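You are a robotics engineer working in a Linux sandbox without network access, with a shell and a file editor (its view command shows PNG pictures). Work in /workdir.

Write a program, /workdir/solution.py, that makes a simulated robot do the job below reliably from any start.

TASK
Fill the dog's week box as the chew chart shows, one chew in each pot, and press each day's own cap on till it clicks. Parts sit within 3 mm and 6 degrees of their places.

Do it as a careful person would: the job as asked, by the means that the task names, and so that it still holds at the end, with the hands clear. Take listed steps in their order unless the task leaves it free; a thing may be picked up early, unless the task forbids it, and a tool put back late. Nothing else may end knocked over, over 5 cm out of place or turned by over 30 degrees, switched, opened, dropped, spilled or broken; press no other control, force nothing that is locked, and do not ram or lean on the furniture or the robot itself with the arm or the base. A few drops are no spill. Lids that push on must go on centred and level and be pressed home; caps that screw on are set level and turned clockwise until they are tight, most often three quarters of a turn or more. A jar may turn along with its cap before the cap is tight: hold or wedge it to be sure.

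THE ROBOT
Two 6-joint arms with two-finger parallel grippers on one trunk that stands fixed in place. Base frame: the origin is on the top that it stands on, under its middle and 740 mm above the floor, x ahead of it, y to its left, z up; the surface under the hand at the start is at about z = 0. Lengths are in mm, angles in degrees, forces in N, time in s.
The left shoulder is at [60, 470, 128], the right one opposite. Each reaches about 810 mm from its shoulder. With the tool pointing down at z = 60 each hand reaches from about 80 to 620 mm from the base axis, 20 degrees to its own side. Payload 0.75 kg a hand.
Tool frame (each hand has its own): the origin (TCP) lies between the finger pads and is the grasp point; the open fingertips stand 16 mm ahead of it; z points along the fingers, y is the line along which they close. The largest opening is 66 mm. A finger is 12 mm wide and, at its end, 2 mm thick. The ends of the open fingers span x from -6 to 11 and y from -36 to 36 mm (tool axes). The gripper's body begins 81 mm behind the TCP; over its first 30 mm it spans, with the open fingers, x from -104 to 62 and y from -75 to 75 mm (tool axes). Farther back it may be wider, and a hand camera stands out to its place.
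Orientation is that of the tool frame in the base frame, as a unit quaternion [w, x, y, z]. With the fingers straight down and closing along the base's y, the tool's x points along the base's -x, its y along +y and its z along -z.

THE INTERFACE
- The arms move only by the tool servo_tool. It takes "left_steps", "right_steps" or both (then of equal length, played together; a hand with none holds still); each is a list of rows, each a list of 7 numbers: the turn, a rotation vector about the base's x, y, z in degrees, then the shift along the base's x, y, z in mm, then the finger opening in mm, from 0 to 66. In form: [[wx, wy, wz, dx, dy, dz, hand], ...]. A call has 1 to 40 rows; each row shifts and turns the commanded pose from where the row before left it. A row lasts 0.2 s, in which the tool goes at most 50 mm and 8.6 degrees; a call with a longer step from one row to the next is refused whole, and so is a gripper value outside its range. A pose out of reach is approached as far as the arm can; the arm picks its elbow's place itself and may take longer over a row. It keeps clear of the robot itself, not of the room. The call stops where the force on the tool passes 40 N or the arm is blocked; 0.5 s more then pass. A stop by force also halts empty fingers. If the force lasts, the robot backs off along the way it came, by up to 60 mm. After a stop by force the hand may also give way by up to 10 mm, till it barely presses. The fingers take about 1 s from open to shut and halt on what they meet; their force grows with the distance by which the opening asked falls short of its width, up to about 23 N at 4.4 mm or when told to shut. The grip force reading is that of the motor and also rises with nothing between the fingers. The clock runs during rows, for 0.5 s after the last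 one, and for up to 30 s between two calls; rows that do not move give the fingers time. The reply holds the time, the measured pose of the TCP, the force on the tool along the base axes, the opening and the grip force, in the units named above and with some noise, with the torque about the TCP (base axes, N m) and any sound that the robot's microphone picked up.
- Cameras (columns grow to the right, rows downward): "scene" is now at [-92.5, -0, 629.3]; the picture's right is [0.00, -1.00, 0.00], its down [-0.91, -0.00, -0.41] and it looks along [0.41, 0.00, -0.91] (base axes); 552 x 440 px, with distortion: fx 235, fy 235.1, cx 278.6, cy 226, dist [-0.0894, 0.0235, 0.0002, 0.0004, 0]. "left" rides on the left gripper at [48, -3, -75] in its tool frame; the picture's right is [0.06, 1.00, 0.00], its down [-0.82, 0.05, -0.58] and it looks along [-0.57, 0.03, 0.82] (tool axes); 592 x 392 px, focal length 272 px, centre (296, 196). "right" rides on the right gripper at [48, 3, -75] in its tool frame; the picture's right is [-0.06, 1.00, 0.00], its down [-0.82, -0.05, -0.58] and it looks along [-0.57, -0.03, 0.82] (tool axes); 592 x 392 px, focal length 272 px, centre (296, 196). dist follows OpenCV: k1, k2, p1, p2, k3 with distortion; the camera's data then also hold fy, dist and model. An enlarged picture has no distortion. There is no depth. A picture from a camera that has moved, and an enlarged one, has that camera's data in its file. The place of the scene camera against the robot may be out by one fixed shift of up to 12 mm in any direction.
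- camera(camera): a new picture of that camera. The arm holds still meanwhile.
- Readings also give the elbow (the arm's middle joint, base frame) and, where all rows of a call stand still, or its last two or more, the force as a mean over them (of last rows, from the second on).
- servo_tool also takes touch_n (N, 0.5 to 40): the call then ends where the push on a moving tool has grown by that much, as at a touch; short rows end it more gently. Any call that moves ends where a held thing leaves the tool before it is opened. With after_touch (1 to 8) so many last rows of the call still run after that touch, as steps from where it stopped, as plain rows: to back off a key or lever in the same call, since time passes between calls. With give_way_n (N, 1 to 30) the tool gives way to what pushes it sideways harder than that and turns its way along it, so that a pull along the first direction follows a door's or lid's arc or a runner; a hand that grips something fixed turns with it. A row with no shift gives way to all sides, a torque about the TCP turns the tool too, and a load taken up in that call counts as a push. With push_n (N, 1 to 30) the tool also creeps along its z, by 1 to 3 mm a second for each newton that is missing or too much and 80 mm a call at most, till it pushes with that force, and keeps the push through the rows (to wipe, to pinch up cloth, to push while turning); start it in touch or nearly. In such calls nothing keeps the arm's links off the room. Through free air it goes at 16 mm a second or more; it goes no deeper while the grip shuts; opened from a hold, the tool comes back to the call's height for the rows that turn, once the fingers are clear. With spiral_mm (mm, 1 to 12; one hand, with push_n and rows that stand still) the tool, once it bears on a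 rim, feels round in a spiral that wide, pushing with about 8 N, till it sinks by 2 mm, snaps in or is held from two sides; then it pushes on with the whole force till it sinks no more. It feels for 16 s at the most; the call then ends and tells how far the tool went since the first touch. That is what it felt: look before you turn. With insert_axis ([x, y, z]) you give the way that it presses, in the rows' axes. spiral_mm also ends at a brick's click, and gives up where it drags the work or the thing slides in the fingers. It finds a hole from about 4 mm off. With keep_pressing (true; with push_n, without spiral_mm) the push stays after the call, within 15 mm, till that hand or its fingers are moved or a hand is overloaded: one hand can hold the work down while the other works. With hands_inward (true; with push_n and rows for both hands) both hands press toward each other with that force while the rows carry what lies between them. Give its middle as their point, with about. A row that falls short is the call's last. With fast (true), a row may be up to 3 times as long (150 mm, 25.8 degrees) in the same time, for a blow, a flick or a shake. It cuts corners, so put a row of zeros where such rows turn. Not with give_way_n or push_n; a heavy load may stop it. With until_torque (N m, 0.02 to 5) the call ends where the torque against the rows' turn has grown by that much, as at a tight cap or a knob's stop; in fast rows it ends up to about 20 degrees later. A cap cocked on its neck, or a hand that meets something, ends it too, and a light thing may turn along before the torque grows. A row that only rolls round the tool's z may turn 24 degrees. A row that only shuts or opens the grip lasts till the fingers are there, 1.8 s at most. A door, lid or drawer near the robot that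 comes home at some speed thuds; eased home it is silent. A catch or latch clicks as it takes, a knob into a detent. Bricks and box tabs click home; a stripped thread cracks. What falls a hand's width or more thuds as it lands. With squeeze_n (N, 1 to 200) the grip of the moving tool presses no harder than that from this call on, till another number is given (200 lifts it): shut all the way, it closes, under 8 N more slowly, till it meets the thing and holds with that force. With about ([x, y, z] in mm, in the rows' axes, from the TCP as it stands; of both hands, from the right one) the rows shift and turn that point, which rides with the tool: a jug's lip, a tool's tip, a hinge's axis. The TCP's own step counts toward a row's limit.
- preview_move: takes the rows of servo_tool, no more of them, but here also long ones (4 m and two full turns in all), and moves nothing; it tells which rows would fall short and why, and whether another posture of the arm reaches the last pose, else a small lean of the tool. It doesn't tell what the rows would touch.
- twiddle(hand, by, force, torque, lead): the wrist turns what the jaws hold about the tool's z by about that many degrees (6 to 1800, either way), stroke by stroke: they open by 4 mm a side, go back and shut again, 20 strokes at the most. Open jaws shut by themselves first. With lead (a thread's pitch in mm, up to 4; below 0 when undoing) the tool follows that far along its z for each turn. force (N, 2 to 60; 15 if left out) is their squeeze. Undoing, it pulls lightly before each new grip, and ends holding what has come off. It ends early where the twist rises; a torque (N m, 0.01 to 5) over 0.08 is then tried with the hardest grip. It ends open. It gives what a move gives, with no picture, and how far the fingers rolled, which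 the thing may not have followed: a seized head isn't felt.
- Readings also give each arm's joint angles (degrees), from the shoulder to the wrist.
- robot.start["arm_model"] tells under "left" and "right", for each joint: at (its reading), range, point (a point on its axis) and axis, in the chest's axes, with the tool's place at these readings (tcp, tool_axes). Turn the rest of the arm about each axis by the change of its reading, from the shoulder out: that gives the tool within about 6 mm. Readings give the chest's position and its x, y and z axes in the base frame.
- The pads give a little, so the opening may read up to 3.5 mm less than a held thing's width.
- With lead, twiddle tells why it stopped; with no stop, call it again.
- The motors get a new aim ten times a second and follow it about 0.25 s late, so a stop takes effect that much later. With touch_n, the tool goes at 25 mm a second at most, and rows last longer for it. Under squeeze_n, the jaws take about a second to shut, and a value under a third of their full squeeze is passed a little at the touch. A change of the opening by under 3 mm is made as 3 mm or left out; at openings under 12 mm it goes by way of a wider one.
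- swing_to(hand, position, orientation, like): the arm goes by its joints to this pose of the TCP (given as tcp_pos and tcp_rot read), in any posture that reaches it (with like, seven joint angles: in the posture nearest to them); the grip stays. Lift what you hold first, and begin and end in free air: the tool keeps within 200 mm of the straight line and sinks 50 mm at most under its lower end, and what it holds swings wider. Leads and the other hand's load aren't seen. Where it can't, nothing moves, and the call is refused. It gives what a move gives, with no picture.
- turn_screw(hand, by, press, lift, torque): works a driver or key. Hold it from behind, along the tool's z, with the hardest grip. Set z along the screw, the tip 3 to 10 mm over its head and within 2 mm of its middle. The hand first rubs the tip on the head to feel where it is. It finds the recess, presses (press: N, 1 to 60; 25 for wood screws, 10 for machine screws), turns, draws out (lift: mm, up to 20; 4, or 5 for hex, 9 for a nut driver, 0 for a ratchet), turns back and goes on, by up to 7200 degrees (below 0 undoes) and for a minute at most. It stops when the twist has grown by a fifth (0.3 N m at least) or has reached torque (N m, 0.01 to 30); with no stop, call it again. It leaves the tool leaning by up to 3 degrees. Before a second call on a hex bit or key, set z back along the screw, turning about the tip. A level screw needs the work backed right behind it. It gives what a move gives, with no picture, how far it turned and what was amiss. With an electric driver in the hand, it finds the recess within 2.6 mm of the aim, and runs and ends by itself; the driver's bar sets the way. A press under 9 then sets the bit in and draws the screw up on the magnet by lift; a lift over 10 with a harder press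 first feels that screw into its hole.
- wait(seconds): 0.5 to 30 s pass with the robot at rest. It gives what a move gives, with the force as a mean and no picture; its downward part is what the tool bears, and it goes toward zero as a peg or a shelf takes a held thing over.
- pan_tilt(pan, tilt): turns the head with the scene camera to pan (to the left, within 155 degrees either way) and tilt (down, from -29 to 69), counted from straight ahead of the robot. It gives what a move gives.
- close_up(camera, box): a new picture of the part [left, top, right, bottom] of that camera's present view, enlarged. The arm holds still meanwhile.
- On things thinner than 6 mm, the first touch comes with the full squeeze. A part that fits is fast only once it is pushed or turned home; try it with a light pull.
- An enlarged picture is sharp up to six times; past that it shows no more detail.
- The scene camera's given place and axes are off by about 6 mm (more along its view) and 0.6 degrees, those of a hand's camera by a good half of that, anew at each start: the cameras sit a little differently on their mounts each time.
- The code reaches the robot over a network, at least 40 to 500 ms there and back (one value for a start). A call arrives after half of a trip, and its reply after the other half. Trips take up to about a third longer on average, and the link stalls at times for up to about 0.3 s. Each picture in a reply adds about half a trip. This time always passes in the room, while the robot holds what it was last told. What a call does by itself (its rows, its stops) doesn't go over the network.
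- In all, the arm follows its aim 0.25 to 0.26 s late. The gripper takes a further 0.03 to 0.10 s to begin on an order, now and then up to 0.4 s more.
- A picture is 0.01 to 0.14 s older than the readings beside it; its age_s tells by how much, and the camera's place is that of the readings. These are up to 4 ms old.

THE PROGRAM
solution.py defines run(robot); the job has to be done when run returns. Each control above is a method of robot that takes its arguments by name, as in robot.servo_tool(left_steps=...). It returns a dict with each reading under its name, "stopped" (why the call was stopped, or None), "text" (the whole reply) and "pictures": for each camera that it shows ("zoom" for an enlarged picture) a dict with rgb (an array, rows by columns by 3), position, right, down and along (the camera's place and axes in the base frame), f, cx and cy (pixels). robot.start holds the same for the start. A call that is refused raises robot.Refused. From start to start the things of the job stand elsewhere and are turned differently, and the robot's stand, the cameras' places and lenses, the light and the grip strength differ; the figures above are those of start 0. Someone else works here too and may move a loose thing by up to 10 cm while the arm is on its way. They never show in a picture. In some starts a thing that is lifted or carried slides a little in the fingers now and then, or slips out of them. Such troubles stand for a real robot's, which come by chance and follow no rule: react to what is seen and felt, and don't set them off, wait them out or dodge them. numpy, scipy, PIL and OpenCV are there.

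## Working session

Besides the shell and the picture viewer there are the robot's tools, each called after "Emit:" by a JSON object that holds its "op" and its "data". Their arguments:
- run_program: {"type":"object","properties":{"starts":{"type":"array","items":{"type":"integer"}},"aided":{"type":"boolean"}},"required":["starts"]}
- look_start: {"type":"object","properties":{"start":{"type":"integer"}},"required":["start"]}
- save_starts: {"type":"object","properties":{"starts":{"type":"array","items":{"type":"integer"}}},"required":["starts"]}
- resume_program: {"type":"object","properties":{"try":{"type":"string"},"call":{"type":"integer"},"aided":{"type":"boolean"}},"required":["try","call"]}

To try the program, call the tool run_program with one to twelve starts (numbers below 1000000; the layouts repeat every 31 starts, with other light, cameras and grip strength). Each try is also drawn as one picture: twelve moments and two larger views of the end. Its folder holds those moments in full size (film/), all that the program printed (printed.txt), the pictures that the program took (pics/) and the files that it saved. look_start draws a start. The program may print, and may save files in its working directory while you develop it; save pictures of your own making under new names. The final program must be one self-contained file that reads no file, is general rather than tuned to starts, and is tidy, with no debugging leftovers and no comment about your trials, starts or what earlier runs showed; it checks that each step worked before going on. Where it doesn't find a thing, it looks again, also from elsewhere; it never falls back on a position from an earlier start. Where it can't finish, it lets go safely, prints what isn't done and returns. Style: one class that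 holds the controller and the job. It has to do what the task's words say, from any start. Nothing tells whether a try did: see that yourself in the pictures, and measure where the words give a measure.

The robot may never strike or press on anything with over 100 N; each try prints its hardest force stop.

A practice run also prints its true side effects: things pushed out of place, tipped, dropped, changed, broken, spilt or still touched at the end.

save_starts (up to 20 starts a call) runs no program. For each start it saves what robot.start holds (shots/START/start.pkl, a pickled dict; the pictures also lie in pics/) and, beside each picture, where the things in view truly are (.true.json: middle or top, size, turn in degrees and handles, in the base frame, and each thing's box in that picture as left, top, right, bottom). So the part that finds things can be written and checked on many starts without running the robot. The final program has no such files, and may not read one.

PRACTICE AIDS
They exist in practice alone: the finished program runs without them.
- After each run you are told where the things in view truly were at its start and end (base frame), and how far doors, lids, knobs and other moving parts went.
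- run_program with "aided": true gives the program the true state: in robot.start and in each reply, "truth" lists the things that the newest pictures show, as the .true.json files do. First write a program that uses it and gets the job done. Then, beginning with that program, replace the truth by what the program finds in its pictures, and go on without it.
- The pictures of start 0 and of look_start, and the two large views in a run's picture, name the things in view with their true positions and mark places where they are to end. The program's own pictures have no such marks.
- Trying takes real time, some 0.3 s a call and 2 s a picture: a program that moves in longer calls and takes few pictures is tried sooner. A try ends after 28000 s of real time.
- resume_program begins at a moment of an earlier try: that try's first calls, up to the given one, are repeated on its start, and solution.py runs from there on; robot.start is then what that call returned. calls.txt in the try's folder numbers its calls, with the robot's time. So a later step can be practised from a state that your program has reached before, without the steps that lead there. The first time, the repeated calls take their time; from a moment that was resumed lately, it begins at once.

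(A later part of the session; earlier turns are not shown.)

```bash
cd /workdir && sed -n 1,440p src/c_job.py
```

```text
# ---------------------------------------------------------------- the controller and the job

def require(condition, trouble):
    if not condition:
        raise RuntimeError(trouble)


def make_arm(start, name):
    model, tool = start["arm_model"][name], read_pose(start, name)
    points = np.array(model["point"])
    arm = SimpleNamespace(name=name, side=1 if name == "left" else -1, shoulder=points[1] + start["chest position"],
                          links=np.linalg.norm(np.diff([points[1], points[3], points[5], model["tcp"]], axis=0), axis=1))
    # The commanded pose and what each joint's command needs on top of the angle that it is to read.
    arm.command, arm.bias = pose(tool_axes(0), tool[:3, 3] + (0, 0, 6)), np.zeros(6)
    arm.drive_doubt = np.diag(np.r_[3, 3, 6, np.full(3, 0.2 * DEG), np.full(6, 0.4 * DEG)] ** 2)
    arm.offsets, arm.offset_doubt = np.zeros(8), OFFSET_DOUBT
    arm.given_mount = arm.mount = inv(tool) @ picture_pose(start["pictures"][name])
    arm.gains, arm.finger_shifts = white_balance(start["pictures"][name]), []
    arm.opening, arm.held, arm.grasp, arm.parked, arm.sighted = 66.0, None, None, False, False
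    arm.failures = []
    return arm


def make_thing(kind, colour, place):
    return SimpleNamespace(kind=kind, colour=colour, pose=place, lying=False,
                           name="week box" if kind == "box" else f"{colour} {kind}")


def best_of(ways):
    """The stance that costs least."""
    return min(ways.values(), key=lambda way: way[0])[1]


def square_yaws(thing):
    """The yaws at which the fingers meet a chew's flat sides, or leave a tilted cap's slant as it is."""
    if thing.kind == "cap":
        uphill = np.arctan2(thing.pose[1, 2], thing.pose[0, 2])
        return uphill + np.array([-15, 0, 15, 165, 180, 195]) * DEG if tilt_of(thing.pose) > 12 * DEG else []
    sides, width, corner = (2, HEIGHT, 0) if thing.lying else CHEWS[thing.colour]
    return yaw_of(thing.pose) + np.arange(sides) * 2 * np.pi / sides if corner < width / 2 else []


def upright_lean(arm):
    """The tool's lean at which the held thing is upright."""
    return np.arctan2(-arm.grasp[0, 2], -arm.grasp[2, 2])


def between_fingers(grasp):
    """A cap's pose in the tool's frame as the fingers leave it: centred, and tilted only about the closing line."""
    axes = rot_y(np.arctan2(grasp[0, 2], grasp[2, 2]))
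    middle = np.array([0, 0, HEIGHT / 2])
    return pose(axes, apply(grasp, middle) * (1, 0, 1) - axes @ middle)


class WeekBoxJob:
    """Surveys the table, does one step with the hand camera's help, and surveys again.

    A step that does not work raises RuntimeError; the hand then lets go safely and the step is planned anew.
    """

    def __init__(self, robot):
        self.robot = robot
        self.arms = [make_arm(robot.start, name) for name in ("left", "right")]
        self.pan = self.box = self.chart = self.dish = self.bare_box = None
        self.menu, self.loose = [None] * 7, []
        self.filled, self.occupied, self.capped, self.clicked = set(), set(), set(), set()
        self.clicks = 0
        self.note(robot.start)

    # ------------------------------------------------------------ moving the soft joints

    def note(self, reply):
        self.reply = reply
        self.clicks += "snap" in str(reply.get("heard"))
        for arm in self.arms:
            arm.q = inverse(arm, read_pose(reply, arm.name))
            arm.width = reply[arm.name + "_gripper_width"]

    def send(self, arm, aims, **options):
        """Command these joint angles, one after the other."""
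        rows = []
        for aim in aims:
            tool = forward(arm, aim)
            turn = turn_of(tool[:3, :3] @ arm.command[:3, :3].T) / DEG
            shift = tool[:3, 3] - arm.command[:3, 3]
            count = int(max(np.linalg.norm(turn) / 8.4, np.linalg.norm(shift) / 49)) + 1
            rows += [[*map(float, turn / count), *map(float, shift / count), float(arm.opening)]] * count
            arm.command = tool
        arm.parked = False
        for first in range(0, len(rows), 40):
            self.note(self.robot.servo_tool(**{arm.name + "_steps": rows[first:first + 40]}, **options))
            if self.reply["stopped"]:
                arm.command = forward(arm, arm.q)
                arm.drive_doubt = arm.drive_doubt + np.diag(np.r_[np.full(3, 4), np.full(3, DEG), np.zeros(6)] ** 2)
                break

    def aim(self, arm, q, way=0):
        """The command that brings the joints to q when they come this way; with no way it keeps them there."""
        return q + sag(q) + arm.bias + way * FRICTION

    def learn(self, arm, aim, way, doubt, travel):
        """Learn, from where the joints have come to rest, where the command lies and what they need."""
        drift = (0.02 * DEG) ** 2 + (0.0006 * travel) ** 2
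        arm.drive_doubt = arm.drive_doubt + np.diag(np.r_[np.zeros(6), np.full(6, drift)])
        slopes = np.c_[-np.linalg.inv(point_slopes(arm, aim)), np.eye(6)]
        gain = arm.drive_doubt @ slopes.T @ np.linalg.inv(slopes @ arm.drive_doubt @ slopes.T + np.diag(doubt ** 2))
        step = gain @ (aim - self.aim(arm, arm.q, way))
        arm.drive_doubt = arm.drive_doubt - gain @ slopes @ arm.drive_doubt
        arm.command = pose(rot(step[3:6]) @ arm.command[:3, :3], arm.command[:3, 3] + step[:3])
        arm.bias = arm.bias + step[6:]

    def follow(self, arm, path, learn=True):
        """Go through these joint readings and come to rest at the last."""
        way, aims, start = np.zeros(6), [], arm.q
        for before, q in zip([start, *path], path):
            way = np.where(np.abs(q - before) > 0.01 * DEG, np.sign(q - before), way)
            if not aims:
                aims.append(self.aim(arm, before, 0.8 * way))
            aims.append(self.aim(arm, q, way))
        self.send(arm, aims + aims[-1:] * 4 + [self.aim(arm, path[-1])])
        travel = np.abs(path[-1] - start).sum()
        drift = (0.02 * DEG) ** 2 + min(0.004 * travel, 0.2 * DEG) ** 2
        arm.offset_doubt = arm.offset_doubt + np.diag(np.r_[np.full(6, drift), 0, 0])
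        require(not self.reply["stopped"], f"the {arm.name} arm stopped: {self.reply['stopped']}")
        if learn:
            crept = np.sign(arm.q - start) * (np.abs(arm.q - start) > 0.08 * DEG)
            doubt = np.where(way, SCATTER, np.where(crept, 1.5 * SCATTER, 2 * FRICTION + DEG))
            self.learn(arm, aims[-1], np.where(way, way, crept), doubt, travel)

    def tool(self, arm, q=None):
        """Where the tool truly is, now or at these readings."""
        return pose(place=(*arm.offsets[6:], 0)) @ forward(arm, (arm.q if q is None else q) + arm.offsets[:6])

    def joints(self, arm, tool):
        """The readings at which the tool truly has this pose."""
        return inverse(arm, pose(place=(*-arm.offsets[6:], 0)) @ tool) - arm.offsets[:6]

    def slopes(self, arm, point):
        return point_slopes(arm, arm.q + arm.offsets[:6], point)

    def move(self, arm, last):
        """Go to these readings along a straight line, slowing toward its end."""
        ends = [forward(arm, q)[:3, 3] for q in (arm.q, last)]
        count = int(max(np.linalg.norm(ends[1] - ends[0]) / 20, np.abs(last - arm.q).max() / (6 * DEG))) + 1
        shares = np.r_[np.arange(1, count), count - 0.4, count - 0.1, count] / count
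        self.follow(arm, [inverse(arm, pose(forward(arm, arm.q + share * (last - arm.q))[:3, :3],
                                            ends[0] + share * (ends[1] - ends[0]))) for share in shares])

    def lift(self, arm, height, learn=True):
        """Raise or lower the hand by the shoulder alone, while friction holds all other joints still."""
        turn = height / self.slopes(arm, GRIP)[2, 1]
        shares = np.linspace(0, 1, int(abs(turn) / (0.6 * DEG)) + 2)[1:]
        self.follow(arm, [arm.q + np.eye(6)[1] * share * turn for share in shares], learn)

    def rise(self, arm, z):
        """Take the grip point straight up to z, or by the shoulder where the arm is stretched."""
        height = z - apply(self.tool(arm), GRIP)[2]
        if height > 8 and arm.q[2] < 60 * DEG:
            self.lift(arm, height)
        elif height > 8:
            self.move(arm, self.joints(arm, pose(place=(0, 0, height)) @ self.tool(arm)))

    def hover(self, arm, goal, height):
        """Go to where the shoulder alone can lower the tool to the goal."""
        q = self.joints(arm, goal)
        self.move(arm, q - np.eye(6)[1] * height / np.hypot(*(goal[:3, 3] - arm.shoulder)[:2]))

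    def line_up(self, arm, point, target, tolerance):
        """Steer a point of the tool over a target, for the shoulder to lower it; returns how far it has to go.

        point and target are asked anew after each correction, so they may look again.
        """
        for tries_left in range(6, -1, -1):
            goal, held = target(), point()
            q = arm.q.copy()
            for _ in range(2):
                slopes = point_slopes(arm, q + arm.offsets[:6], held)[:3]
                q[1] += (goal - apply(self.tool(arm, q), held))[2] / slopes[2, 1]
            miss = goal - apply(self.tool(arm, q), held)
            _log('line_up', miss[:2])  # DEV
            if np.linalg.norm(miss) < tolerance * (1 if tries_left > 2 else 1.5) or not tries_left:
                require(np.linalg.norm(miss) < 3 * tolerance, f"the {arm.name} hand does not get to its place")
                return apply(self.tool(arm), held)[2] - goal[2]
            joints = [0, 1, 2] if np.linalg.norm(miss) > 3 else [1, 3, 4] if np.sin(q[4]) > 0.5 else [0, 1, 4]
            q[joints] += np.linalg.solve(slopes[:, joints], miss)
            self.follow(arm, [np.r_[q[0], arm.q[1], q[2:]]])

    def lower(self, arm, point, z, learn=True):
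        """Bring a point of the tool to the height z by the shoulder."""
        for _ in range(3):
            height = z - apply(self.tool(arm), point)[2]
            if abs(height) < 1.2:
                break
            self.lift(arm, height, learn)

    def push(self, arm, point, force):
        """Press straight down with this force at a point of the tool."""
        torques = self.slopes(arm, point)[2] * -force
        aim = self.aim(arm, arm.q, np.tanh(torques / STIFFNESS / FRICTION * 4))
        first = inverse(arm, arm.command)
        self.send(arm, [first + share * (aim + torques / STIFFNESS - first) for share in (0.33, 0.67, 1, 1, 1)])

    def relax(self, arm):
        self.send(arm, [self.aim(arm, arm.q)] * 2)

    def grip(self, arm, opening, **options):
        arm.opening = float(np.clip(opening, 0, 66))
        self.send(arm, [inverse(arm, arm.command)] * 2, **options)

    # ------------------------------------------------------------ seeing with the hand's camera

    def hand_view(self, arm, points=None):
        """A picture from the hand, enlarged round these world points, with the camera's true pose."""
        if points is None:
            picture = self.robot.camera(camera=arm.name)["pictures"][arm.name]
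        else:
            plain = make_view(self.robot.start["pictures"][arm.name], arm.gains)
            pixels = project(plain, apply(inv(self.tool(arm) @ arm.mount), points))
            half = np.minimum(max(np.ptp(pixels, axis=0) / plain.size) * plain.size / 2 + (18, 12), plain.size / 2)
            middle = np.clip((pixels.max(0) + pixels.min(0)) / 2, half, plain.size - half)
            box = [int(edge) for edge in np.r_[middle - half, middle + half]]
            picture = self.robot.close_up(camera=arm.name, box=box)["pictures"]["zoom"]
        view = make_view(picture, arm.gains)
        if points is None and not arm.held and arm.width > 20:
            self.find_mount(arm, view)
        view.pose = self.tool(arm) @ arm.mount
        view.covers = [apply(inv(arm.mount), shape) for side in (-1, 1) for shape in finger_shapes(side, arm.width - 1)]
        return view

    def find_mount(self, arm, view):
        """Refine where the camera sits against the fingertips that it sees."""
        arm.finger_shifts = arm.finger_shifts[-20:] + [find_fingers(view, inv(arm.given_mount), arm.width)]
        shifts, trust = (np.array(column) for column in zip(*arm.finger_shifts))
        agree = trust / (1 + ((shifts[:, None] - shifts) ** 2).sum(2)) ** 2
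        weights = agree[(agree.sum(1) * trust ** 0.5).argmax()]
        middle = weights @ shifts / weights.sum()
        weights = trust / (1 + ((shifts - middle) ** 2).sum(1) / 2) ** 2
        arm.mount = arm.given_mount @ pose(place=-weights @ shifts / weights.sum())

    def parts(self, thing, placing=None):
        return box_parts(inv(placing)[:3, 3], self.capped) if thing.kind == "box" else [(loose_shape(thing), thing.colour)]

    def step_slopes(self, arm, place):
        """How the step by which a thing is seen off its pose changes with the arm's offsets."""
        slopes = np.c_[self.slopes(arm, apply(inv(self.tool(arm)), place[:3, 3])), np.eye(6)[:, :2]]
        return -np.kron(np.eye(2), place[:3, :3].T) @ slopes

    def sight(self, arm):
        """Find the arm's offsets roughly, by laying all known things at once on a picture from the hand."""
        view, frame = self.hand_view(arm), level_pose(self.tool(arm))
        groups = [] if self.dish is None else [(self.dish, [(rounded(DISH_HALF, 12, DISH_TOP), "grey")])]
        groups += [(thing.pose, self.parts(thing, inv(view.pose) @ thing.pose)) for thing in [self.box] + self.loose]
        parts = [(apply(inv(frame) @ place, points), colour) for place, group in groups for points, colour in group]
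        slopes = self.step_slopes(arm, frame)
        spread = slopes @ OFFSET_DOUBT @ slopes.T + np.diag(np.r_[3, 3, 3, np.full(3, 1.5 * DEG)] ** 2)
        gain = OFFSET_DOUBT @ slopes.T @ np.linalg.inv(spread)
        arm.offsets = arm.offsets + gain @ best_step(view, parts, inv(view.pose) @ frame, view.covers, spread)
        arm.offset_doubt, arm.sighted = OFFSET_DOUBT - 0.7 * gain @ spread @ gain.T, True
        _log('sighted', arm.name, arm.offsets[:6] / DEG, arm.offsets[6:])  # DEV

    def fit_standing(self, arm, thing, view, reach):
        """Fit a thing that stands level in a hand's view, up to reach from where it is expected."""
        covers = view.covers + ([apply(inv(arm.mount) @ arm.grasp, loose_shape(arm.held))] if arm.held else [])
        expected = placing = inv(view.pose) @ thing.pose
        parts, slopes = self.parts(thing, placing), self.step_slopes(arm, thing.pose)
        own = np.r_[np.full(2, 6 if reach > 5 else 1.5), 0.2, 0.1 * DEG, 0.1 * DEG, (1.5 if reach else 0.3) * DEG]
        if reach and thing.kind == "box":
            spread = slopes @ arm.offset_doubt @ slopes.T + np.diag(own ** 2)
            placing = placing @ small_pose(best_step(view, parts, placing, covers, spread))
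        elif reach:
            placing = best_shift(view, parts, placing, covers, reach, [0])
        if reach and thing.kind == "chew":
            sides = 2 if thing.lying else CHEWS[thing.colour][0]
            placing = best_shift(view, parts, placing, covers, 3, np.arange(-180, 180, 30) / sides * DEG)
            turn = pose(rot_z(yaw_of(inv(expected) @ placing)))
            expected, slopes, own[5] = expected @ turn, self.step_slopes(arm, thing.pose @ turn), 10 * DEG
        spread = slopes @ arm.offset_doubt @ slopes.T + np.diag(own ** 2)
        fit = fit_outline(view, parts, placing, expected, spread, covers, (10, 6, 4, 3) if reach else (6, 4, 3))
        return SimpleNamespace(**vars(fit), step=step_of(inv(expected) @ fit.placing), slopes=slopes, spread=spread, thing=thing)

    def locate(self, arm, thing, view, reach=0.0):
        """Find a standing thing in a hand's view; this refines both its place and the arm's offsets."""
        fit = self.fit_standing(arm, thing, view, reach)
        if thing.kind == "chew" and fit.share < 0.8:
            toppled = self.fit_standing(arm, SimpleNamespace(**{**vars(thing), "lying": not thing.lying}), view, reach)
            fit = toppled if toppled.share > fit.share + 0.12 else fit
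        if fit.share < 0.5:
            return False
        gain = arm.offset_doubt @ fit.slopes.T @ np.linalg.inv(fit.spread)
        arm.offsets = arm.offsets + gain @ fit.step
        arm.offset_doubt = arm.offset_doubt - gain @ (fit.spread - np.linalg.inv(np.linalg.inv(fit.spread) + fit.weight)) @ gain.T
        view.pose = self.tool(arm) @ arm.mount
        thing.pose, thing.lying = level_pose(view.pose @ fit.placing, thing.pose[2, 3]), fit.thing.lying
        return True

    def locate_tilted(self, thing, view):
        """Fit a cap that need not stand level in a hand's view."""
        fit = find_cap(view, thing.colour, inv(view.pose) @ thing.pose)
        if fit.found:
            thing.pose = view.pose @ fit.placing
            thing.pose[2, 3] = max(thing.pose[2, 3] - 1, CAP_RADIUS * np.sin(tilt_of(thing.pose)))
            _log('tilted', thing.pose[:3, 3], tilt_of(thing.pose) / DEG, fit.score)  # DEV
        return fit.found

    def locate_held(self, arm, view):
        """Fit the held thing in a hand's view; this refines how it sits between the fingers."""
        if arm.held.kind == "cap":
            fit = fit_cap(view, arm.held.colour, inv(arm.mount) @ between_fingers(arm.grasp), (3.5, 0.8, 3.5), (1.2, 4))
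            fit = fit if fit.found else find_cap(view, arm.held.colour, fit.placing)
            arm.grasp = arm.mount @ fit.placing if fit.found else arm.grasp
            return fit.found
        expected, parts = inv(arm.mount) @ arm.grasp, self.parts(arm.held)
        spread = np.diag(np.r_[2, 2, 1.5, 1.5 * DEG, 1.5 * DEG, 5 * DEG] ** 2)
        fit = fit_outline(view, parts, expected, expected, spread, view.covers, (10, 6, 4, 3))
        if fit.share < 0.7:
            slid = best_shift(view, parts, expected, view.covers, 10, (0,))
            again = fit_outline(view, parts, slid, expected, spread * 9, view.covers, (16, 10, 6, 4, 3))
            fit = again if again.share > fit.share + 0.1 else fit
        if fit.share > 0.5:
            arm.grasp = arm.mount @ fit.placing
        return fit.share > 0.5

    def holds(self, arm):
        least, most = HOLDS[arm.held.kind].widths
        return least < arm.width < most

    def look(self, arm, thing, reach=0.0, enlarged=False):
        """Find a thing, and what the hand holds, in a new picture from the hand."""
        view = self.hand_view(arm, ring(32 if thing.kind == "cap" else 21, 8, 12) + thing.pose[:3, 3] if enlarged else None)
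        if arm.held:
            require(self.holds(arm), f"the {arm.held.name} has left the fingers")
            require(self.locate_held(arm, view) or arm.held.kind == "chew", f"the {arm.held.name} sits askew in the fingers")
        standing = thing.kind != "cap" or thing.pose[2, 3] <= DISH_FLOOR and tilt_of(thing.pose) < DEG
        found = standing and (self.locate(arm, thing, view, reach) or reach < 10 and self.locate(arm, thing, view, 10))
        arm.sighted = found or thing.kind == "cap" and self.locate_tilted(thing, view)
        require(arm.sighted, f"the {thing.name} is not where it was")
        return view

    def chew_in_pot(self, view, day):
        return chew_shown(view, apply(self.box.pose, np.vstack([ring(r, 29, 12, pot_middle(day)) for r in (2, 5, 8)])))

    def cap_is_seated(self, view, day):
        """Whether the day's cap lies level and centred on its pot."""
        expected = inv(view.pose) @ self.box.pose @ pose(place=pot_middle(day, CAP_SEAT + 2))
        fit = fit_cap(view, DAYS[day], expected, (3.5, 3.5, 3), (4, 4))
        fit = fit if fit.found else find_cap(view, DAYS[day], expected)
        require(fit.found, f"the {DAYS[day]} cap is not on its pot")
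        off = inv(expected) @ fit.placing
        _log('seat', day, off[:3, 3], tilt_of(off) / DEG, fit.found)  # DEV
        return np.hypot(*off[:2, 3]) < 2.2 and off[2, 3] < 4 and tilt_of(off) < 5 * DEG

    # ------------------------------------------------------------ seeing with the scene camera

    def scene_view(self, pan):
        if pan != self.pan:
            self.note(self.robot.pan_tilt(pan=pan, tilt=60))
            self.pan, self.bare_box = pan, None
        tiles = [self.robot.close_up(camera="scene", box=[left, top, left + 240, top + 200])["pictures"]["zoom"]
                 for top in (16, 200) for left in (0, 156, 312)]
        picture = join_tiles(tiles)
        return make_view(picture, white_balance(picture))

    def survey(self):
        """Find the box, the chart, the dish and the loose caps and chews, with both arms out of the way."""
        for arm in self.arms:
            self.park(arm)
        for pan in (0, 25, -25):
            view = self.scene_view(pan)
            box = find_box(view, self.capped, self.box and self.box.pose)
            if box is not None:
                view.pose[2, 3] -= box[2, 3]
                box = level_pose(box)
            chart = find_chart(view)
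            self.chart = self.chart if chart is None else chart
            if chart is not None:
                self.menu = [known or read for known, read in zip(self.menu, read_chart(view, chart))]
            if box is not None and all(self.menu):
                break
        require(box is not None, "the week box is not to be seen")
        require(self.chart is not None, "the chew chart is not to be seen")
        self.box = make_thing("box", "wood", box)
        self.capped = {day for day in range(7) if self.cap_on_pot(view, day)}
        self.occupied = {day for day in set(range(7)) - self.capped if self.chew_in_pot(view, day)}
        above = self.table_top(view)
        dish = find_dish(above)
        self.dish = self.dish if dish is None else dish
        self.loose = []
        self.collect(above)
        self.capped |= {day for day in self.clicked if DAYS[day] in self.missing()}
        self.clicked &= self.capped
        on_box = from_above(view, box @ pose(place=(0, 0, 28)), np.array(BOARD_HALF) + 30, [])
        if not self.missing():
            self.bare_box = on_box
        elif self.bare_box:
            self.collect(news(on_box, self.bare_box))
        _surveyed(self, view)  # DEV

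    def table_top(self, view):
        """A view laid on the table, without the box and the chart."""
        box = np.vstack([points for points, _ in box_parts(np.zeros(3), self.capped)]) * (1.02, 1.08, 1)
        covers = [apply(self.box.pose, box), apply(self.chart, chart_parts()[0][0])]
        return on_mat(from_above(view, pose(place=(360, -20, 10)), (400, 640),
                                 [apply(inv(view.pose), points) for points in covers] + view.covers))

    def missing(self):
        """How many things of each colour are still needed and have not been found."""
        wanted = Counter(DAYS[day] for day in range(7) if day not in self.capped)
        wanted.update(self.menu[day] for day in range(7) if day not in self.filled and self.menu[day])
        return wanted - Counter(thing.colour for thing in self.loose)

    def collect(self, above):
        """Add the missing things that a view from above shows to the loose ones."""
        for colour, count in sorted(self.missing().items(), key=lambda item: (item[0] in CHEWS, item[0] == "joint")):
            kind = "chew" if colour in CHEWS else "cap"
            spots = [spot for spot in find_spots(above, colour) if not self.explained(spot, kind)]
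            self.loose += [make_thing(kind, colour, pose(place=(*spot[:2], self.floor(spot, kind)))) for spot in spots[:count]]

    def search(self, colour):
        """Look for a missing thing from the hands, one part of the table after the other."""
        for arm in self.arms:
            self.park(self.arms[arm is self.arms[0]])
            for bearing in np.array([-10, -50, -85]) * arm.side * DEG:
                ways = self.stances(arm, arm.shoulder + rot_z(bearing) @ (340, 0, 40), arm.width, self.obstacles(arm))
                if ways and colour in self.missing():
                    self.travel(arm, best_of(ways))
                    self.collect(self.table_top(self.hand_view(arm)))

    def cap_on_pot(self, view, day):
        top = np.vstack([ring(r, CAP_SEAT + HEIGHT, 16, pot_middle(day)) for r in (12, 16)])
        tints = sample(view.tints, project(view, apply(inv(view.pose) @ self.box.pose, top))[None])[0]
        return likeness(tints, DAYS[day]).mean() > 0.45

    def explained(self, spot, kind):
        """Whether a spot of colour belongs to a thing already found, or is a chew in a pot."""
        places = [(thing.pose[:3, 3], 30 if thing.kind == "cap" else 14) for thing in self.loose]
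        places += [(apply(self.box.pose, pot_middle(day)), POT_BORE) for day in range(7) if kind == "chew"]
        return any(np.hypot(*(spot - place)[:2]) < reach for place, reach in places)

    def on_dish(self, place):
        return self.dish is not None and (np.abs(apply(inv(self.dish), place)[:2]) < DISH_HALF).all()
```

```bash
cd /workdir && sed -n 441,880p src/c_job.py
```

```text
    def floor(self, place, kind):
        """The height at which a thing's foot is to be expected at this place."""
        if (np.abs(apply(inv(self.box.pose), place)[:2]) < np.array(BOARD_HALF) + (10 if kind == "cap" else 2)).all():
            return CAP_SEAT + 4 if kind == "cap" else BOARD_TOP
        return DISH_FLOOR if self.on_dish(place) else 0.0

    # ------------------------------------------------------------ planning

    def obstacles(self, arm, target=None, pot=None):
        """All that the hand has to keep off when it works on the target thing or on a day's pot."""
        shift = np.r_[arm.offsets[6:], 0]
        found = [post(shift, 53, 60, 6), post(shift - (20, 0, 0), 28, 600, 8), post(shift, 2000, -8, 1)]
        for other in self.arms:
            found += [post(other.shoulder + shift, 116, 60, 8), post(other.shoulder + shift, 72, 170, 8)]
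        if self.chart is not None:
            slope, half = 1 / np.tan(CHART_LEAN), (CHART_SIZE[0] / 2, CHART_DEPTH / 2)
            found.append(block(self.chart @ pose(place=(0, half[1], 0)), half, 5, 2 + half[1] * slope, 8, slope))
        return np.array(found + self.low_things(target, pot))

    def low_things(self, target=None, pot=None):
        found = [post(thing.pose[:3, 3], CAP_RADIUS if thing.kind == "cap" else 10, thing.pose[2, 3] + HEIGHT, 3)
                 for thing in self.loose if thing is not target]
        if target and self.on_dish(target.pose[:3, 3]):
            for way in np.array([(1, 0), (-1, 0), (0, 1), (0, -1)]):
                rim = self.dish @ pose(place=(*way * (np.array(DISH_HALF) - 2.5), 0))
                found.append(block(rim, np.where(way, 2.5, DISH_HALF), 2, DISH_TOP, 2))
        elif self.dish is not None:
            found.append(block(self.dish, DISH_HALF, 10, DISH_TOP, 3))
        if self.box:
            found.append(block(self.box.pose, BOARD_HALF, 4, BOARD_TOP, 3))
            found += [post(apply(self.box.pose, pot_middle(day)), *((CAP_RADIUS, 45) if day in self.capped else (POT_RADIUS, POT_TOP)), 2)
                      for day in range(7) if day != pot]
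        return found

    def effort(self, arm, stance, opening, obstacles):
        """How near a stance comes to obstacles and to the ends of the joints' ranges."""
        tool = stance_pose(stance)
        q = self.joints(arm, tool)
        strain = np.exp(np.minimum(np.maximum(JOINT_RANGE[0] - q, q - JOINT_RANGE[1]) / JOINT_MARGIN, 5)).sum()
        if strain > 3:
            return TOO_TIGHT * strain
        room = np.maximum(*gaps(apply(tool, hand_points(round(opening))), obstacles)).min(1) / obstacles[:, 8]
        return TOO_TIGHT * (strain + np.exp(-max(room.min(), -5)))

    def stances(self, arm, place, opening, obstacles, yaws=YAWS, leans=LEANS):
        """For each lean that works, the cost and stance of the best way to have the grip point at a place."""
        bearing, best = np.arctan2(*(place - arm.shoulder)[1::-1]), {}
        failed_yaws = np.array([stance[3] for stance in arm.failures if np.hypot(*(stance[:2] - place[:2])) < 25])
        for lean in leans:
            for roll in wrap(np.asarray(yaws) - bearing):
                stance = np.r_[place, bearing + roll, lean]
                effort = self.effort(arm, stance, opening, obstacles)
                if effort < TOO_TIGHT:
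                    effort = max(effort, self.effort(arm, at_height(stance, CARRY_HEIGHT), opening, obstacles))
                shunned = (0.3 + 0.7 * (np.abs(wrap(failed_yaws - stance[3])) < 40 * DEG)).sum()
                cost = effort + shunned + (lean / (24 * DEG)) ** 2 + 0.15 * roll ** 2
                if effort < TOO_TIGHT and cost < best.get(lean, (np.inf,))[0]:
                    best[lean] = (cost, stance)
        return best

    def grips(self, arm, thing, place=None, **choices):
        """The ways to hold a thing, where it stands or with its foot at another place."""
        hold = HOLDS[thing.kind]
        point = apply(thing.pose if place is None else pose(place=place), (0, 0, hold.height))
        return self.stances(arm, point, hold.opening, self.obstacles(arm, thing), **choices)

    def pot_stances(self, arm, day, z, opening, thing=None):
        place = apply(self.box.pose, pot_middle(day, z))
        return self.stances(arm, place, opening, self.obstacles(arm, thing, day), YAWS + yaw_of(self.box.pose))

    def cheapest(self, picks, puts):
        """The best carry, given each arm's ways to pick a thing and to put it: cost, arm and both stances."""
        carries = [(pick[lean][0] + put[lean][0], arm, pick[lean][1], put[lean][1])
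                   for arm, pick, put in zip(self.arms, picks, puts) for lean in pick if lean in put]
        return min(carries, key=lambda carry: carry[0], default=(np.inf, None, None, None))

    def free_spots(self, near, count):
        """Places on the bare mat with room round them, spread out and the nearest first."""
        grid = np.array([(x, y, 0.0) for x in range(120, 481, 20) for y in range(-400, 401, 20)])
        room = gaps(grid, np.delete(self.obstacles(self.arms[0]), 2, 0))[0].min(0)
        spots = []
        for spot in grid[np.argsort(np.linalg.norm(grid - near, axis=1) - 4 * np.minimum(room, 70))]:
            if len(spots) < count and room[(grid == spot).all(1)] > 48 and all(np.linalg.norm(spot - other) > 55 for other in spots):
                spots.append(spot)
        return spots

    def plan(self, things, day):
        """Which of these things to take toward the day's pot, and how: straight there or first to the mat."""
        hold = HOLDS[things[0].kind]
        puts = [self.pot_stances(arm, day, CAP_SEAT + 1 + hold.height, hold.opening - 8, things[0]) for arm in self.arms]
        picks = [[self.grips(arm, thing) for arm in self.arms] for thing in things]
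        plans = [(*self.cheapest(pick, puts), thing, True) for thing, pick in zip(things, picks)]
        if min(plan[0] for plan in plans) > 3:
            for spot in self.free_spots((250, 0, 0), 12):
                there = [self.grips(arm, things[0], spot, yaws=YAWS[::2]) for arm in self.arms]
                onward = 3 + self.cheapest(there, puts)[0]
                for thing, pick in zip(things, picks):
                    cost, *carry = self.cheapest(pick, there)
                    plans.append((cost + onward, *carry, thing, False))
        best = min(plans, key=lambda plan: plan[0])
        _log('plan', day, things[0].name, best[0], best[1] and best[1].name, best[2], best[3], best[5])  # DEV
        require(np.isfinite(best[0]), f"no hand can take the {things[0].name} to its pot")
        return best[1:]

    def route(self, arm, goal, day=None):
        """Stances on a clear way to the goal that takes a held thing over the bare mat where it can."""
        def unwound(stance):
            bearing = np.arctan2(*(stance[:3] - arm.shoulder)[1::-1])
            return np.r_[stance[:3], bearing + wrap(stance[3] - bearing), stance[4]]

        def spaced(corners):
            pace = 24 if arm.held else 36
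            legs = [np.linspace(first, last, int(max(np.linalg.norm((last - first)[:3]) / pace,
                                                     np.linalg.norm((last - first)[3:]) / (7 * DEG))) + 2)[1:]
                    for first, last in zip(corners, corners[1:])]
            return np.vstack(legs)

        start, goal = unwound(stance_of(self.tool(arm))), unwound(goal)
        ends = [[goal]] + [[goal + np.r_[side * self.box.pose[:3, 1], 0, 0], goal] for side in (-65, 55) if day is not None]
        stops = [[]]
        for bearing in np.arange(-100, 41, 20) * arm.side * DEG:
            for radius in (270, 360, 450):
                place = arm.shoulder[:2] + rot_z(bearing)[:2, 0] * radius
                stops += [[np.r_[place, (start[2] + goal[2]) / 2, yaw, 0]] for yaw in (start[3], (start[3] + goal[3]) / 2, goal[3])]
        obstacles, below = self.obstacles(arm, arm.held), np.array(self.low_things(arm.held))
        paths = [spaced([start, *stop, *end]) for stop in stops for end in ends]
        costs = [0.1 * len(path) + (0.4 * (gaps(path, below)[0].min(0) < 15).sum() if arm.held else 0) for path in paths]
        opening = max(arm.width, arm.opening)
        least = max(self.effort(arm, stance, opening, obstacles) for stance in (start, goal))
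        best = (np.inf, None)
        for number in np.argsort(costs):
            if costs[number] + 2 * least >= best[0] - 0.2:
                break
            worst = least
            for stance in paths[number]:
                worst = max(worst, self.effort(arm, stance, opening, obstacles))
                if costs[number] + 2 * worst >= best[0] or worst > max(TOO_TIGHT, least + 1):
                    break
            else:
                best = (costs[number] + 2 * worst, paths[number])
        require(best[1] is not None, f"the {arm.name} hand has no clear way")
        _log('route', len(best[1]), 'cost %.1f least %.1f' % (best[0], least))  # DEV
        return best[1]

    def travel(self, arm, goal, day=None):
        path = [self.joints(arm, stance_pose(stance)) for stance in self.route(arm, goal, day)]
        before = ([arm.q] + path)[-2]
        self.follow(arm, path[:-1] + [before + share * (path[-1] - before) for share in (0.6, 0.9, 1)])

    def park(self, arm):
        if not arm.parked:
            self.rise(arm, LOOK_HEIGHT)
            outward = arm.side * 30 * DEG
            arm.opening = HOLDS["cap"].opening
            self.travel(arm, np.r_[arm.shoulder + rot_z(outward) @ (240, 0, 62), outward, 0])
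            if not arm.finger_shifts:
                self.hand_view(arm)
            arm.parked = True

    def approach(self, arm, stance, thing):
        """Bring the empty hand over a stance and find the thing from there."""
        self.park(self.arms[arm is self.arms[0]])

        def hang_back(z):
            return at_height(stance, z) - np.r_[rot_z(stance[3])[:, 0] * max(stance[4], 0) * (z - stance[2]) / 2, 0, 0]
        if not arm.sighted:
            self.travel(arm, hang_back(LOOK_HEIGHT + 25))
            self.sight(arm)
        self.travel(arm, hang_back(LOOK_HEIGHT if thing.kind == "cap" else CARRY_HEIGHT))
        return self.look(arm, thing, 20)

    # ------------------------------------------------------------ handling things

    def pick(self, arm, thing, stance):
        hold = HOLDS[thing.kind]
        arm.opening = hold.opening
        self.approach(arm, stance, thing)

        def over(height):
            return np.r_[apply(thing.pose, (0, 0, hold.height)) + (0, 0, height), stance[3:]]
        clear = 26 if thing.pose[2, 3] <= DISH_FLOOR else 34
        self.move(arm, self.joints(arm, stance_pose(over(clear))))
        self.look(arm, thing, 4, enlarged=True)
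        ways = (self.grips(arm, thing, yaws=square_yaws(thing), leans=stance[4:])
                or self.grips(arm, thing, yaws=stance[3:4], leans=stance[4:]) or self.grips(arm, thing))
        require(ways, f"there is no room for the fingers beside the {thing.name}")
        planned, stance = stance, best_of(ways)
        turn = np.abs(wrap(stance[3:] - planned[3:])).max()
        if turn > 50 * DEG:
            self.rise(arm, CARRY_HEIGHT)
            self.travel(arm, at_height(stance, CARRY_HEIGHT))
        if turn > DEG:
            self.move(arm, self.joints(arm, stance_pose(over(clear - 6))))
            self.look(arm, thing, 4, enlarged=True)
        self.hover(arm, stance_pose(over(0)), 8)
        self.line_up(arm, lambda: GRIP, lambda: over(0)[:3], 1.2)
        self.lower(arm, GRIP, over(0)[2])
        _log('at grip', apply(inv(self.tool(arm)), over(0)[:3]) - GRIP)  # DEV
        require(apply(self.tool(arm), GRIP)[2] < over(4.5)[2], f"the fingers do not get down beside the {thing.name}")
        self.grip(arm, 0, squeeze_n=hold.squeeze)
        arm.held, arm.grasp = thing, inv(self.tool(arm)) @ thing.pose
        if thing.kind == "cap":
            arm.grasp = between_fingers(arm.grasp)
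        arm.grasp[1, 3] = 0
        require(self.holds(arm), f"the fingers missed the {thing.name}")
        self.rise(arm, CARRY_HEIGHT)
        require(self.holds(arm), f"the {thing.name} has left the fingers")
        require(tilt_of(thing.pose) < 10 * DEG, f"the {thing.name} sits askew in the fingers")

    def holding(self, arm, stance, place):
        """The tool's pose near a stance that has the held thing upright with its foot at a place."""
        axes = tool_axes(*stance[3:])
        turn = np.cross(axes @ arm.grasp[:3, 2], (0, 0, 1))
        axes = rot(turn * min(1, 12 * DEG / (np.linalg.norm(turn) + 1e-9))) @ axes
        return pose(axes, place - axes @ arm.grasp[:3, 3])

    def release(self, arm, gap):
        """Open by a gap, but not so far that the fingers jam, and go clear above what was held."""
        self.grip(arm, arm.width + gap)
        if arm.width < arm.opening - 1.5:
            self.grip(arm, arm.width - 3)
        hold, arm.held = HOLDS[arm.held.kind], None
        self.lift(arm, 26)
        self.grip(arm, hold.opening, squeeze_n=FULL_SQUEEZE)

    def droop(self, arm):
        """How far the held thing's lowest point lies below the middle of its foot."""
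        return -(loose_shape(arm.held) @ (self.tool(arm) @ arm.grasp)[2, :3]).min()

    def let_down(self, arm, floor):
        """Lower the held thing till its lowest point is at this height, and let it go."""
        self.lower(arm, arm.grasp[:3, 3], floor + self.droop(arm), learn=False)
        self.release(arm, 14)

    def set_down(self, arm, stance):
        height = CARRY_HEIGHT + 2 * self.droop(arm)
        self.rise(arm, height)
        self.travel(arm, at_height(stance, height))
        require(self.holds(arm), f"the {arm.held.name} has left the fingers")
        self.locate_held(arm, self.hand_view(arm))
        self.hover(arm, self.holding(arm, stance, np.r_[stance[:2], 0]), 12)
        self.let_down(arm, 0)

    def over_pot(self, arm, day, z, tolerance):
        """Line the held thing up for the shoulder to lower its foot to the height z in the pot's middle."""
        def target():
            self.look(arm, self.box)
            return apply(self.box.pose, pot_middle(day, z))
        return self.line_up(arm, lambda: arm.grasp[:3, 3], target, tolerance)

    def bring(self, arm, day, stance, z, height):
        """Carry the held thing to hover over its place at the height z in the day's pot."""
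        self.travel(arm, at_height(stance, CARRY_HEIGHT), day)
        self.look(arm, self.box, 20)
        require(arm.held.kind == "chew" or abs(upright_lean(arm) - stance[4]) < 13 * DEG,
                f"the {arm.held.name} sits askew in the fingers")
        self.hover(arm, self.holding(arm, stance, apply(self.box.pose, pot_middle(day, z))), height)

    def put_in_pot(self, arm, day, stance):
        self.bring(arm, day, stance, 28, 18)
        self.over_pot(arm, day, POT_TOP, 1.5)
        self.lower(arm, arm.grasp[:3, 3], POT_TOP + 4)
        for _ in range(3):
            hanging = self.tool(arm)[2, :3] @ (TIP - arm.grasp[:3, 3])
            if abs(self.over_pot(arm, day, DROP_HEIGHT - hanging, 0.8)) < 1.3:
                break
            self.lower(arm, TIP, DROP_HEIGHT, learn=False)
        _log('at release', apply(inv(self.box.pose) @ self.tool(arm), arm.grasp[:3, 3]) - pot_middle(day, 0))  # DEV
        self.release(arm, 5)
        require(self.chew_in_pot(self.look(arm, self.box), day) == self.menu[day], f"no chew shows in {DAYS[day]}'s pot")
        self.filled.add(day)

    def put_on_pot(self, arm, day, stance):
        self.bring(arm, day, stance, 40, 10)
        self.over_pot(arm, day, 42, 1.0)
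        clicks = self.clicks
        for _ in range(3):
            self.lower(arm, arm.grasp[:3, 3], 40)
            self.over_pot(arm, day, POT_TOP - 0.5, 0.6)
            self.lower(arm, arm.grasp[:3, 3], CAP_SEAT + 2.5, learn=False)
            self.look(arm, self.box)
            cap = pose(place=-pot_middle(day, 0)) @ inv(self.box.pose) @ self.tool(arm) @ arm.grasp
            _log('engaged', cap[:3, 3], tilt_of(cap) / DEG)  # DEV
            caught = cap[2, 3] < POT_TOP - 2.5 or cap[2, 3] < POT_TOP - 0.7 and np.hypot(*cap[:2, 3]) < 1.2
            if self.clicks > clicks or caught and tilt_of(cap) < 6 * DEG:
                break
        else:
            raise RuntimeError(f"the {DAYS[day]} cap does not go over its pot")
        self.release(arm, 14)
        self.capped.add(day)
        if self.clicks > clicks:
            self.clicked.add(day)

    def visit(self, day):
        """Bring an empty hand over the day's pot; returns the arm, its stance for pressing and its view."""
        ways = [(cost + (arm.parked or abs(wrap(stance[3] - stance_of(self.tool(arm))[3])) / 2), arm, stance)
                for arm in self.arms for cost, stance in self.pot_stances(arm, day, CAP_SEAT + HEIGHT + 6, 6).values()]
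        require(ways, f"no hand reaches {DAYS[day]}'s pot")
        _, arm, stance = min(ways, key=lambda way: way[0])
        arm.opening = HOLDS["cap"].opening
        return arm, stance, self.approach(arm, stance, self.box)

    def press(self, arm, day, stance):
        """Press the cap that lies on the day's pot with the shut fingertips till it clicks."""
        top = CAP_SEAT + HEIGHT + 1
        self.grip(arm, 6, squeeze_n=FULL_SQUEEZE)
        point, axes = TIP + (np.clip(stance[4] / DEG, -4, 4), 0, 0), tool_axes(*stance[3:])

        def target():
            self.look(arm, self.box)
            return apply(self.box.pose, pot_middle(day, top))
        self.hover(arm, pose(axes, apply(self.box.pose, pot_middle(day, top)) - axes @ point), 9)
        self.lift(arm, -self.line_up(arm, lambda: point, target, 1.2), learn=False)
        clicks = self.clicks
        for force in range(8, 44, 4):
            self.push(arm, point, force)
            _log('push', force, apply(inv(self.box.pose) @ self.tool(arm), point) - pot_middle(day, 0), self.reply[arm.name + '_force'])  # DEV
            if self.clicks > clicks or self.reply["stopped"]:
                break
        self.relax(arm)
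        self.lift(arm, 25, learn=False)
        require(self.clicks > clicks, f"the {DAYS[day]} cap does not click")
        self.clicked.add(day)

    def recover(self):
        """Set down on the mat what a hand still holds."""
        for arm in self.arms:
            if arm.held:
                self.grip(arm, 0)
                if not self.holds(arm):
                    arm.held = None
                    self.grip(arm, arm.width + 10, squeeze_n=FULL_SQUEEZE)
                    continue
                self.rise(arm, CARRY_HEIGHT)
                self.locate_held(arm, self.hand_view(arm))
                lean = np.clip(upright_lean(arm), LEANS[0], LEANS[-1])
                spots = self.free_spots(apply(self.tool(arm), GRIP), 8)
                ways = {number: way for number, spot in enumerate(spots)
                        for way in self.grips(arm, arm.held, spot, leans=[lean]).values()}
                require(ways, f"there is no room to set the {arm.held.name} down")
                self.set_down(arm, best_of(ways))

    def withdraw(self, arm):
        """Put down, where it is, what could not be taken anywhere else, and take the hand away."""
        if arm.held:
            below = np.array(self.low_things(arm.held))
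            beside = gaps(apply(self.tool(arm), [GRIP]), below)[0][:, 0]
            self.let_down(arm, below[beside < CAP_RADIUS, 6].max(initial=0))
        self.park(arm)

    # ------------------------------------------------------------ the job

    def fetch(self, colour, day, put):
        if not any(thing.colour == colour for thing in self.loose):
            self.search(colour)
        things = [thing for thing in self.loose if thing.colour == colour]
        require(things, f"no loose {colour} {'chew' if colour in CHEWS else 'cap'} is to be seen")
        things = [thing for thing in things if thing.pose[2, 3] > DISH_FLOOR] or things
        arm, pick, place, thing, direct = self.plan(things, day)
        self.pick(arm, thing, pick)
        if direct:
            put(arm, day, place)
        else:
            self.set_down(arm, place)
        self.loose = [other for other in self.loose if other is not thing]

    def fill(self, day):
        chew = self.menu[day]
        require(chew, f"the chart's row for {DAYS[day]} is not to be read")
        if day in self.occupied or chew in self.missing():
            there = self.chew_in_pot(self.visit(day)[2], day)
            require(there in (None, chew), f"a {there} chew lies in {DAYS[day]}'s pot")
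            if there:
                self.filled.add(day)
                return
        self.fetch(chew, day, self.put_in_pot)

    def close(self, day):
        if day not in self.capped:
            self.fetch(DAYS[day], day, self.put_on_pot)
        if day in self.capped - self.clicked:
            arm, stance, view = self.visit(day)
            if self.cap_is_seated(view, day):
                self.press(arm, day, stance)
            else:
                print(f"The {DAYS[day]} cap lies askew and is put on anew.")
                self.capped.discard(day)
                self.loose.append(make_thing("cap", DAYS[day], self.box.pose @ pose(place=pot_middle(day, CAP_SEAT + 4))))
                self.fetch(DAYS[day], day, self.put_on_pot)

    def next_step(self, attempts):
        """All chews come first, then the caps, from the right arm outward; a step that drags on waits its turn."""
        days = sorted(range(7), key=lambda day: np.linalg.norm(apply(self.box.pose, pot_middle(day)) - self.arms[1].shoulder))
        for action, due in ((self.fill, set(days) - self.filled), (self.close, self.filled - self.clicked)):
            steps = [(action, day) for day in days if day in due and attempts[action, day] < 9]
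            if steps:
                return min(steps, key=lambda step: attempts[step] // 3)
        return None

    def work(self):
        attempts = Counter()
        for _ in range(80):
            step = None
            try:
                self.recover()
                self.survey()
                step = self.next_step(attempts)
                if step is None:
                    break
                step[0](step[1])
            except (RuntimeError, self.robot.Refused) as trouble:
                print(f"Trying again: {trouble}.")
                _log('TROUBLE', trouble)  # DEV
                for arm in self.arms:
                    arm.failures += [] if arm.parked else [stance_of(self.tool(arm))]
            attempts[step] += 1
            if attempts[None] > 8:
                break
        for arm in self.arms:
            try:
                self.withdraw(arm)
            except (RuntimeError, self.robot.Refused) as trouble:
                print(f"The {arm.name} hand stays where it is: {trouble}.")
        undone = [f"{DAYS[day]}'s {'cap' if day in self.filled else 'chew and cap'}" for day in range(7) if day not in self.clicked]
        print("Not done: " + ", ".join(undone) + "." if undone else "The week box is filled and closed.")


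def run(robot):
    WeekBoxJob(robot).work()
```

```bash
cd /workdir && cat dev/t_sight.py dev/t_one.py dev/build.sh dev/full.py dev/ed.py dev/check.py
```

```text
# replays first looks with no calibration at all
import sys,re,pickle,time
from lib import *
from multiprocessing import Pool
exec(open('src/c_job.py').read());_log=lambda *a:None;_surveyed=lambda *a:None
def one(d):
    L=load(d);F=pickle.load(open(d+'/fits.pkl','rb'))
    st={int(l[1:].split(']')[0]):eval(re.search(r'filled (\[.*?\])',l)[1]) for l in open(d+'/dev.txt') if 'SURVEY' in l}
    class Fake:
        start=L[0][2];n=0
        def pan_tilt(s,**k): return s.start
        def close_up(s,**k): s.n+=1;return L[s.n][2]
        def camera(s,**k): return L[s.n][2]
    r=Fake();job=WeekBoxJob(r);job.park=lambda arm:None;out=[];ns=sorted(st);R=np.random.default_rng(1)
    for a,b in list(zip(ns,ns[1:]+[9999]))[:int(sys.argv[1])]:
        r.n=a-6;job.filled=set(st[a]);job.survey();seen=set()
        for n,vp,colour,args,fit in F:
            if not a<n<b or L[n][0]!='camera' or (colour=='wood') in seen: continue
            if colour!='wood' and np.abs(np.diag(args[2])[2]-2.25)<1e-6: continue
            seen.add(colour=='wood');arm=job.arms[L[n][1]['camera']=='right']
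            job.note([l[2] for l in L[:n] if l[0]=='servo_tool'][-1]);r.n=n
            arm.offsets,arm.offset_doubt,arm.sighted=np.zeros(8),OFFSET_DOUBT,colour=='wood'
            v=job.hand_view(arm);v.covers=list(args[3]);w=(vp@args[1])[:3,3]
            c=[t for t in [job.box]+job.loose if t.colour==colour]
            if not c: continue
            t=SimpleNamespace(**vars(min(c,key=lambda t:np.linalg.norm(t.pose[:3,3]-w))));before=(inv(v.pose)@t.pose)[:3,3];t0=time.time()
            if not arm.sighted: job.sight(arm);v.pose=job.tool(arm)@arm.mount
            after=(inv(v.pose)@t.pose)[:3,3];f=job.fit_standing(arm,t,v,20)
            out.append((d[9:],n,colour,round(float(fit.share),2),round(float(f.share),2),int(np.linalg.norm(before-fit.placing[:3,3])),int(np.linalg.norm(f.placing[:2,3]-fit.placing[:2,3])),time.time()-t0,np.linalg.norm(after-fit.placing[:3,3])))
    return out
if __name__=='__main__':
    with Pool(2) as P: O=sum(P.map(one,sys.argv[2:],1),[])
    for k in (0,1):
        o=[x for x in O if (x[2]=='wood')==k];good=[x for x in o if x[3]>.5]
        print('box' if k else 'loose',len(o),'initial miss',np.percentile([x[5] for x in good],[50,90,100]),'after',np.percentile([x[8] for x in good],[50,90,98,100]),'time %.1f'%np.mean([x[7] for x in o]))
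        print(' bad',[x[:7] for x in good if x[4]<.5 or x[6]>5]);print(' was bad',[x[:7] for x in o if x[3]<=.5][:14])
# t_one.py run:call ... : replays a look with the run's own camera pose and draws the fits of both postures
import sys,re,pickle
from lib import *
exec(open('src/c_job.py').read());_log=lambda *a:None
ims=[]
for a in sys.argv[1:]:
    d,n=a.split(':');n=int(n);L=load('runs/'+d);F=[f for f in pickle.load(open(f'runs/{d}/fits.pkl','rb')) if f[0]==n]
    class Fake: start=L[0][2]
    job=WeekBoxJob(Fake);arm=job.arms[L[n][1]['camera']=='right'];job.note([l[2] for l in L[:n] if l[0]=='servo_tool'][-1]);arm.sighted=True;arm.offset_doubt=OFFSET_DOUBT*.05
    _,vp,colour,args,fit=F[0];v=make_view(list(L[n][2]['pictures'].values())[0],arm.gains);v.pose=vp;v.covers=list(args[3])
    for lying in (False,True):
        t=make_thing('chew',colour,level_pose(vp@args[1],(vp@args[1])[2,3]));t.lying=lying;f=job.fit_standing(arm,t,v,20);f.dbg=list(sys.modules["lib"]._DBG)
        u=project(v,f.placing[:3,3]);k=5;im=draw(v,f,k);x,y=(np.maximum(u-45,0)*k).astype(int);ims.append(im[y:y+450,x:x+450]);print(a,lying,round(f.share,2))
cv2.imwrite('dev/m.png',mont(ims,4))
#!/bin/bash
# dev/build.sh [extra dev files]; with none, the final program (lines marked DEV are left out)
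cd /workdir
if [ $# -gt 0 ]; then cat src/[a-c]_*.py dev/rec.py "$@" > solution.py
else cat src/[a-c]_*.py | grep -v '# DEV$' > solution.py; fi
python3 -m py_compile solution.py && wc -l solution.py
def run(robot):
    robot=_Rec(robot);t=_time.time();job=WeekBoxJob(robot)
    try: job.work()
    except Exception: log('CRASH',_tb.format_exc());print(_tb.format_exc()[-600:])
    finally: log('END calls',len(robot.log),'real',_time.time()-t,'sim',job.reply['time_s']);robot.save();_pk.dump(_FITS,open('fits.pkl','wb'))
A,B,C='/workdir/src/a_geom.py','/workdir/src/b_vision.py','/workdir/src/c_job.py'
def sub(f,a,b):
    s=open(f).read();assert s.count(a)==1,(f,a[:60],s.count(a));open(f,'w').write(s.replace(a,b))
def between(f,a,b,new):
    s=open(f).read();assert s.count(a)==1,(f,a[:60],s.count(a));i=s.index(a);j=s.index(b,i) if b else len(s);open(f,'w').write(s[:i]+new+s[j:])
# check.py rundirs : end state by the truth of an aided run, troubles, and jumps of the box
import sys,re
from lib import *
for d in sys.argv[1:]:
    L=load(d,False);box=None;pots={};caps={};jumps=[]
    for n,l in enumerate(L):
        T=l[2].get('truth',[])
        for t in T:
            if t['name']=='week box':
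                new=pose(rot_z(t['yaw']*DEG),[*t['centre'][:2],0])
                if box is not None and np.linalg.norm(new[:3,3]-box[:3,3])>2.5: jumps.append(f"{n}:{np.linalg.norm(new[:3,3]-box[:3,3]):.0f}")
                box=new
        for t in T:
            if box is None or not any(x['name']=='week box' for x in T): break
            p=apply(inv(box),t['centre']);k=int(round(p[0]/46))+3
            if t['name'].endswith('chew') and 0<=k<7 and np.hypot(*(p-pot_middle(k))[:2])<9 and p[2]<26: pots[k]=t['name'][0]+('L' if t['tilt']>20 else '')
        for t in T:
            if t['name'].endswith('cap'): caps[t['name']]=(t['centre'][2],t['tilt'])
    snd=Counter(str(l[2].get('heard')) for l in L if l[2].get('heard'))
    print(d[9:],''.join(pots.get(k,'-') for k in range(7)),'caps',set(caps.values()),dict(snd),'box',jumps,[re.sub(r'TROUBLE the ','',l.strip())[:28] for l in open(d+'/dev.txt') if 'TROUBLE' in l])
```

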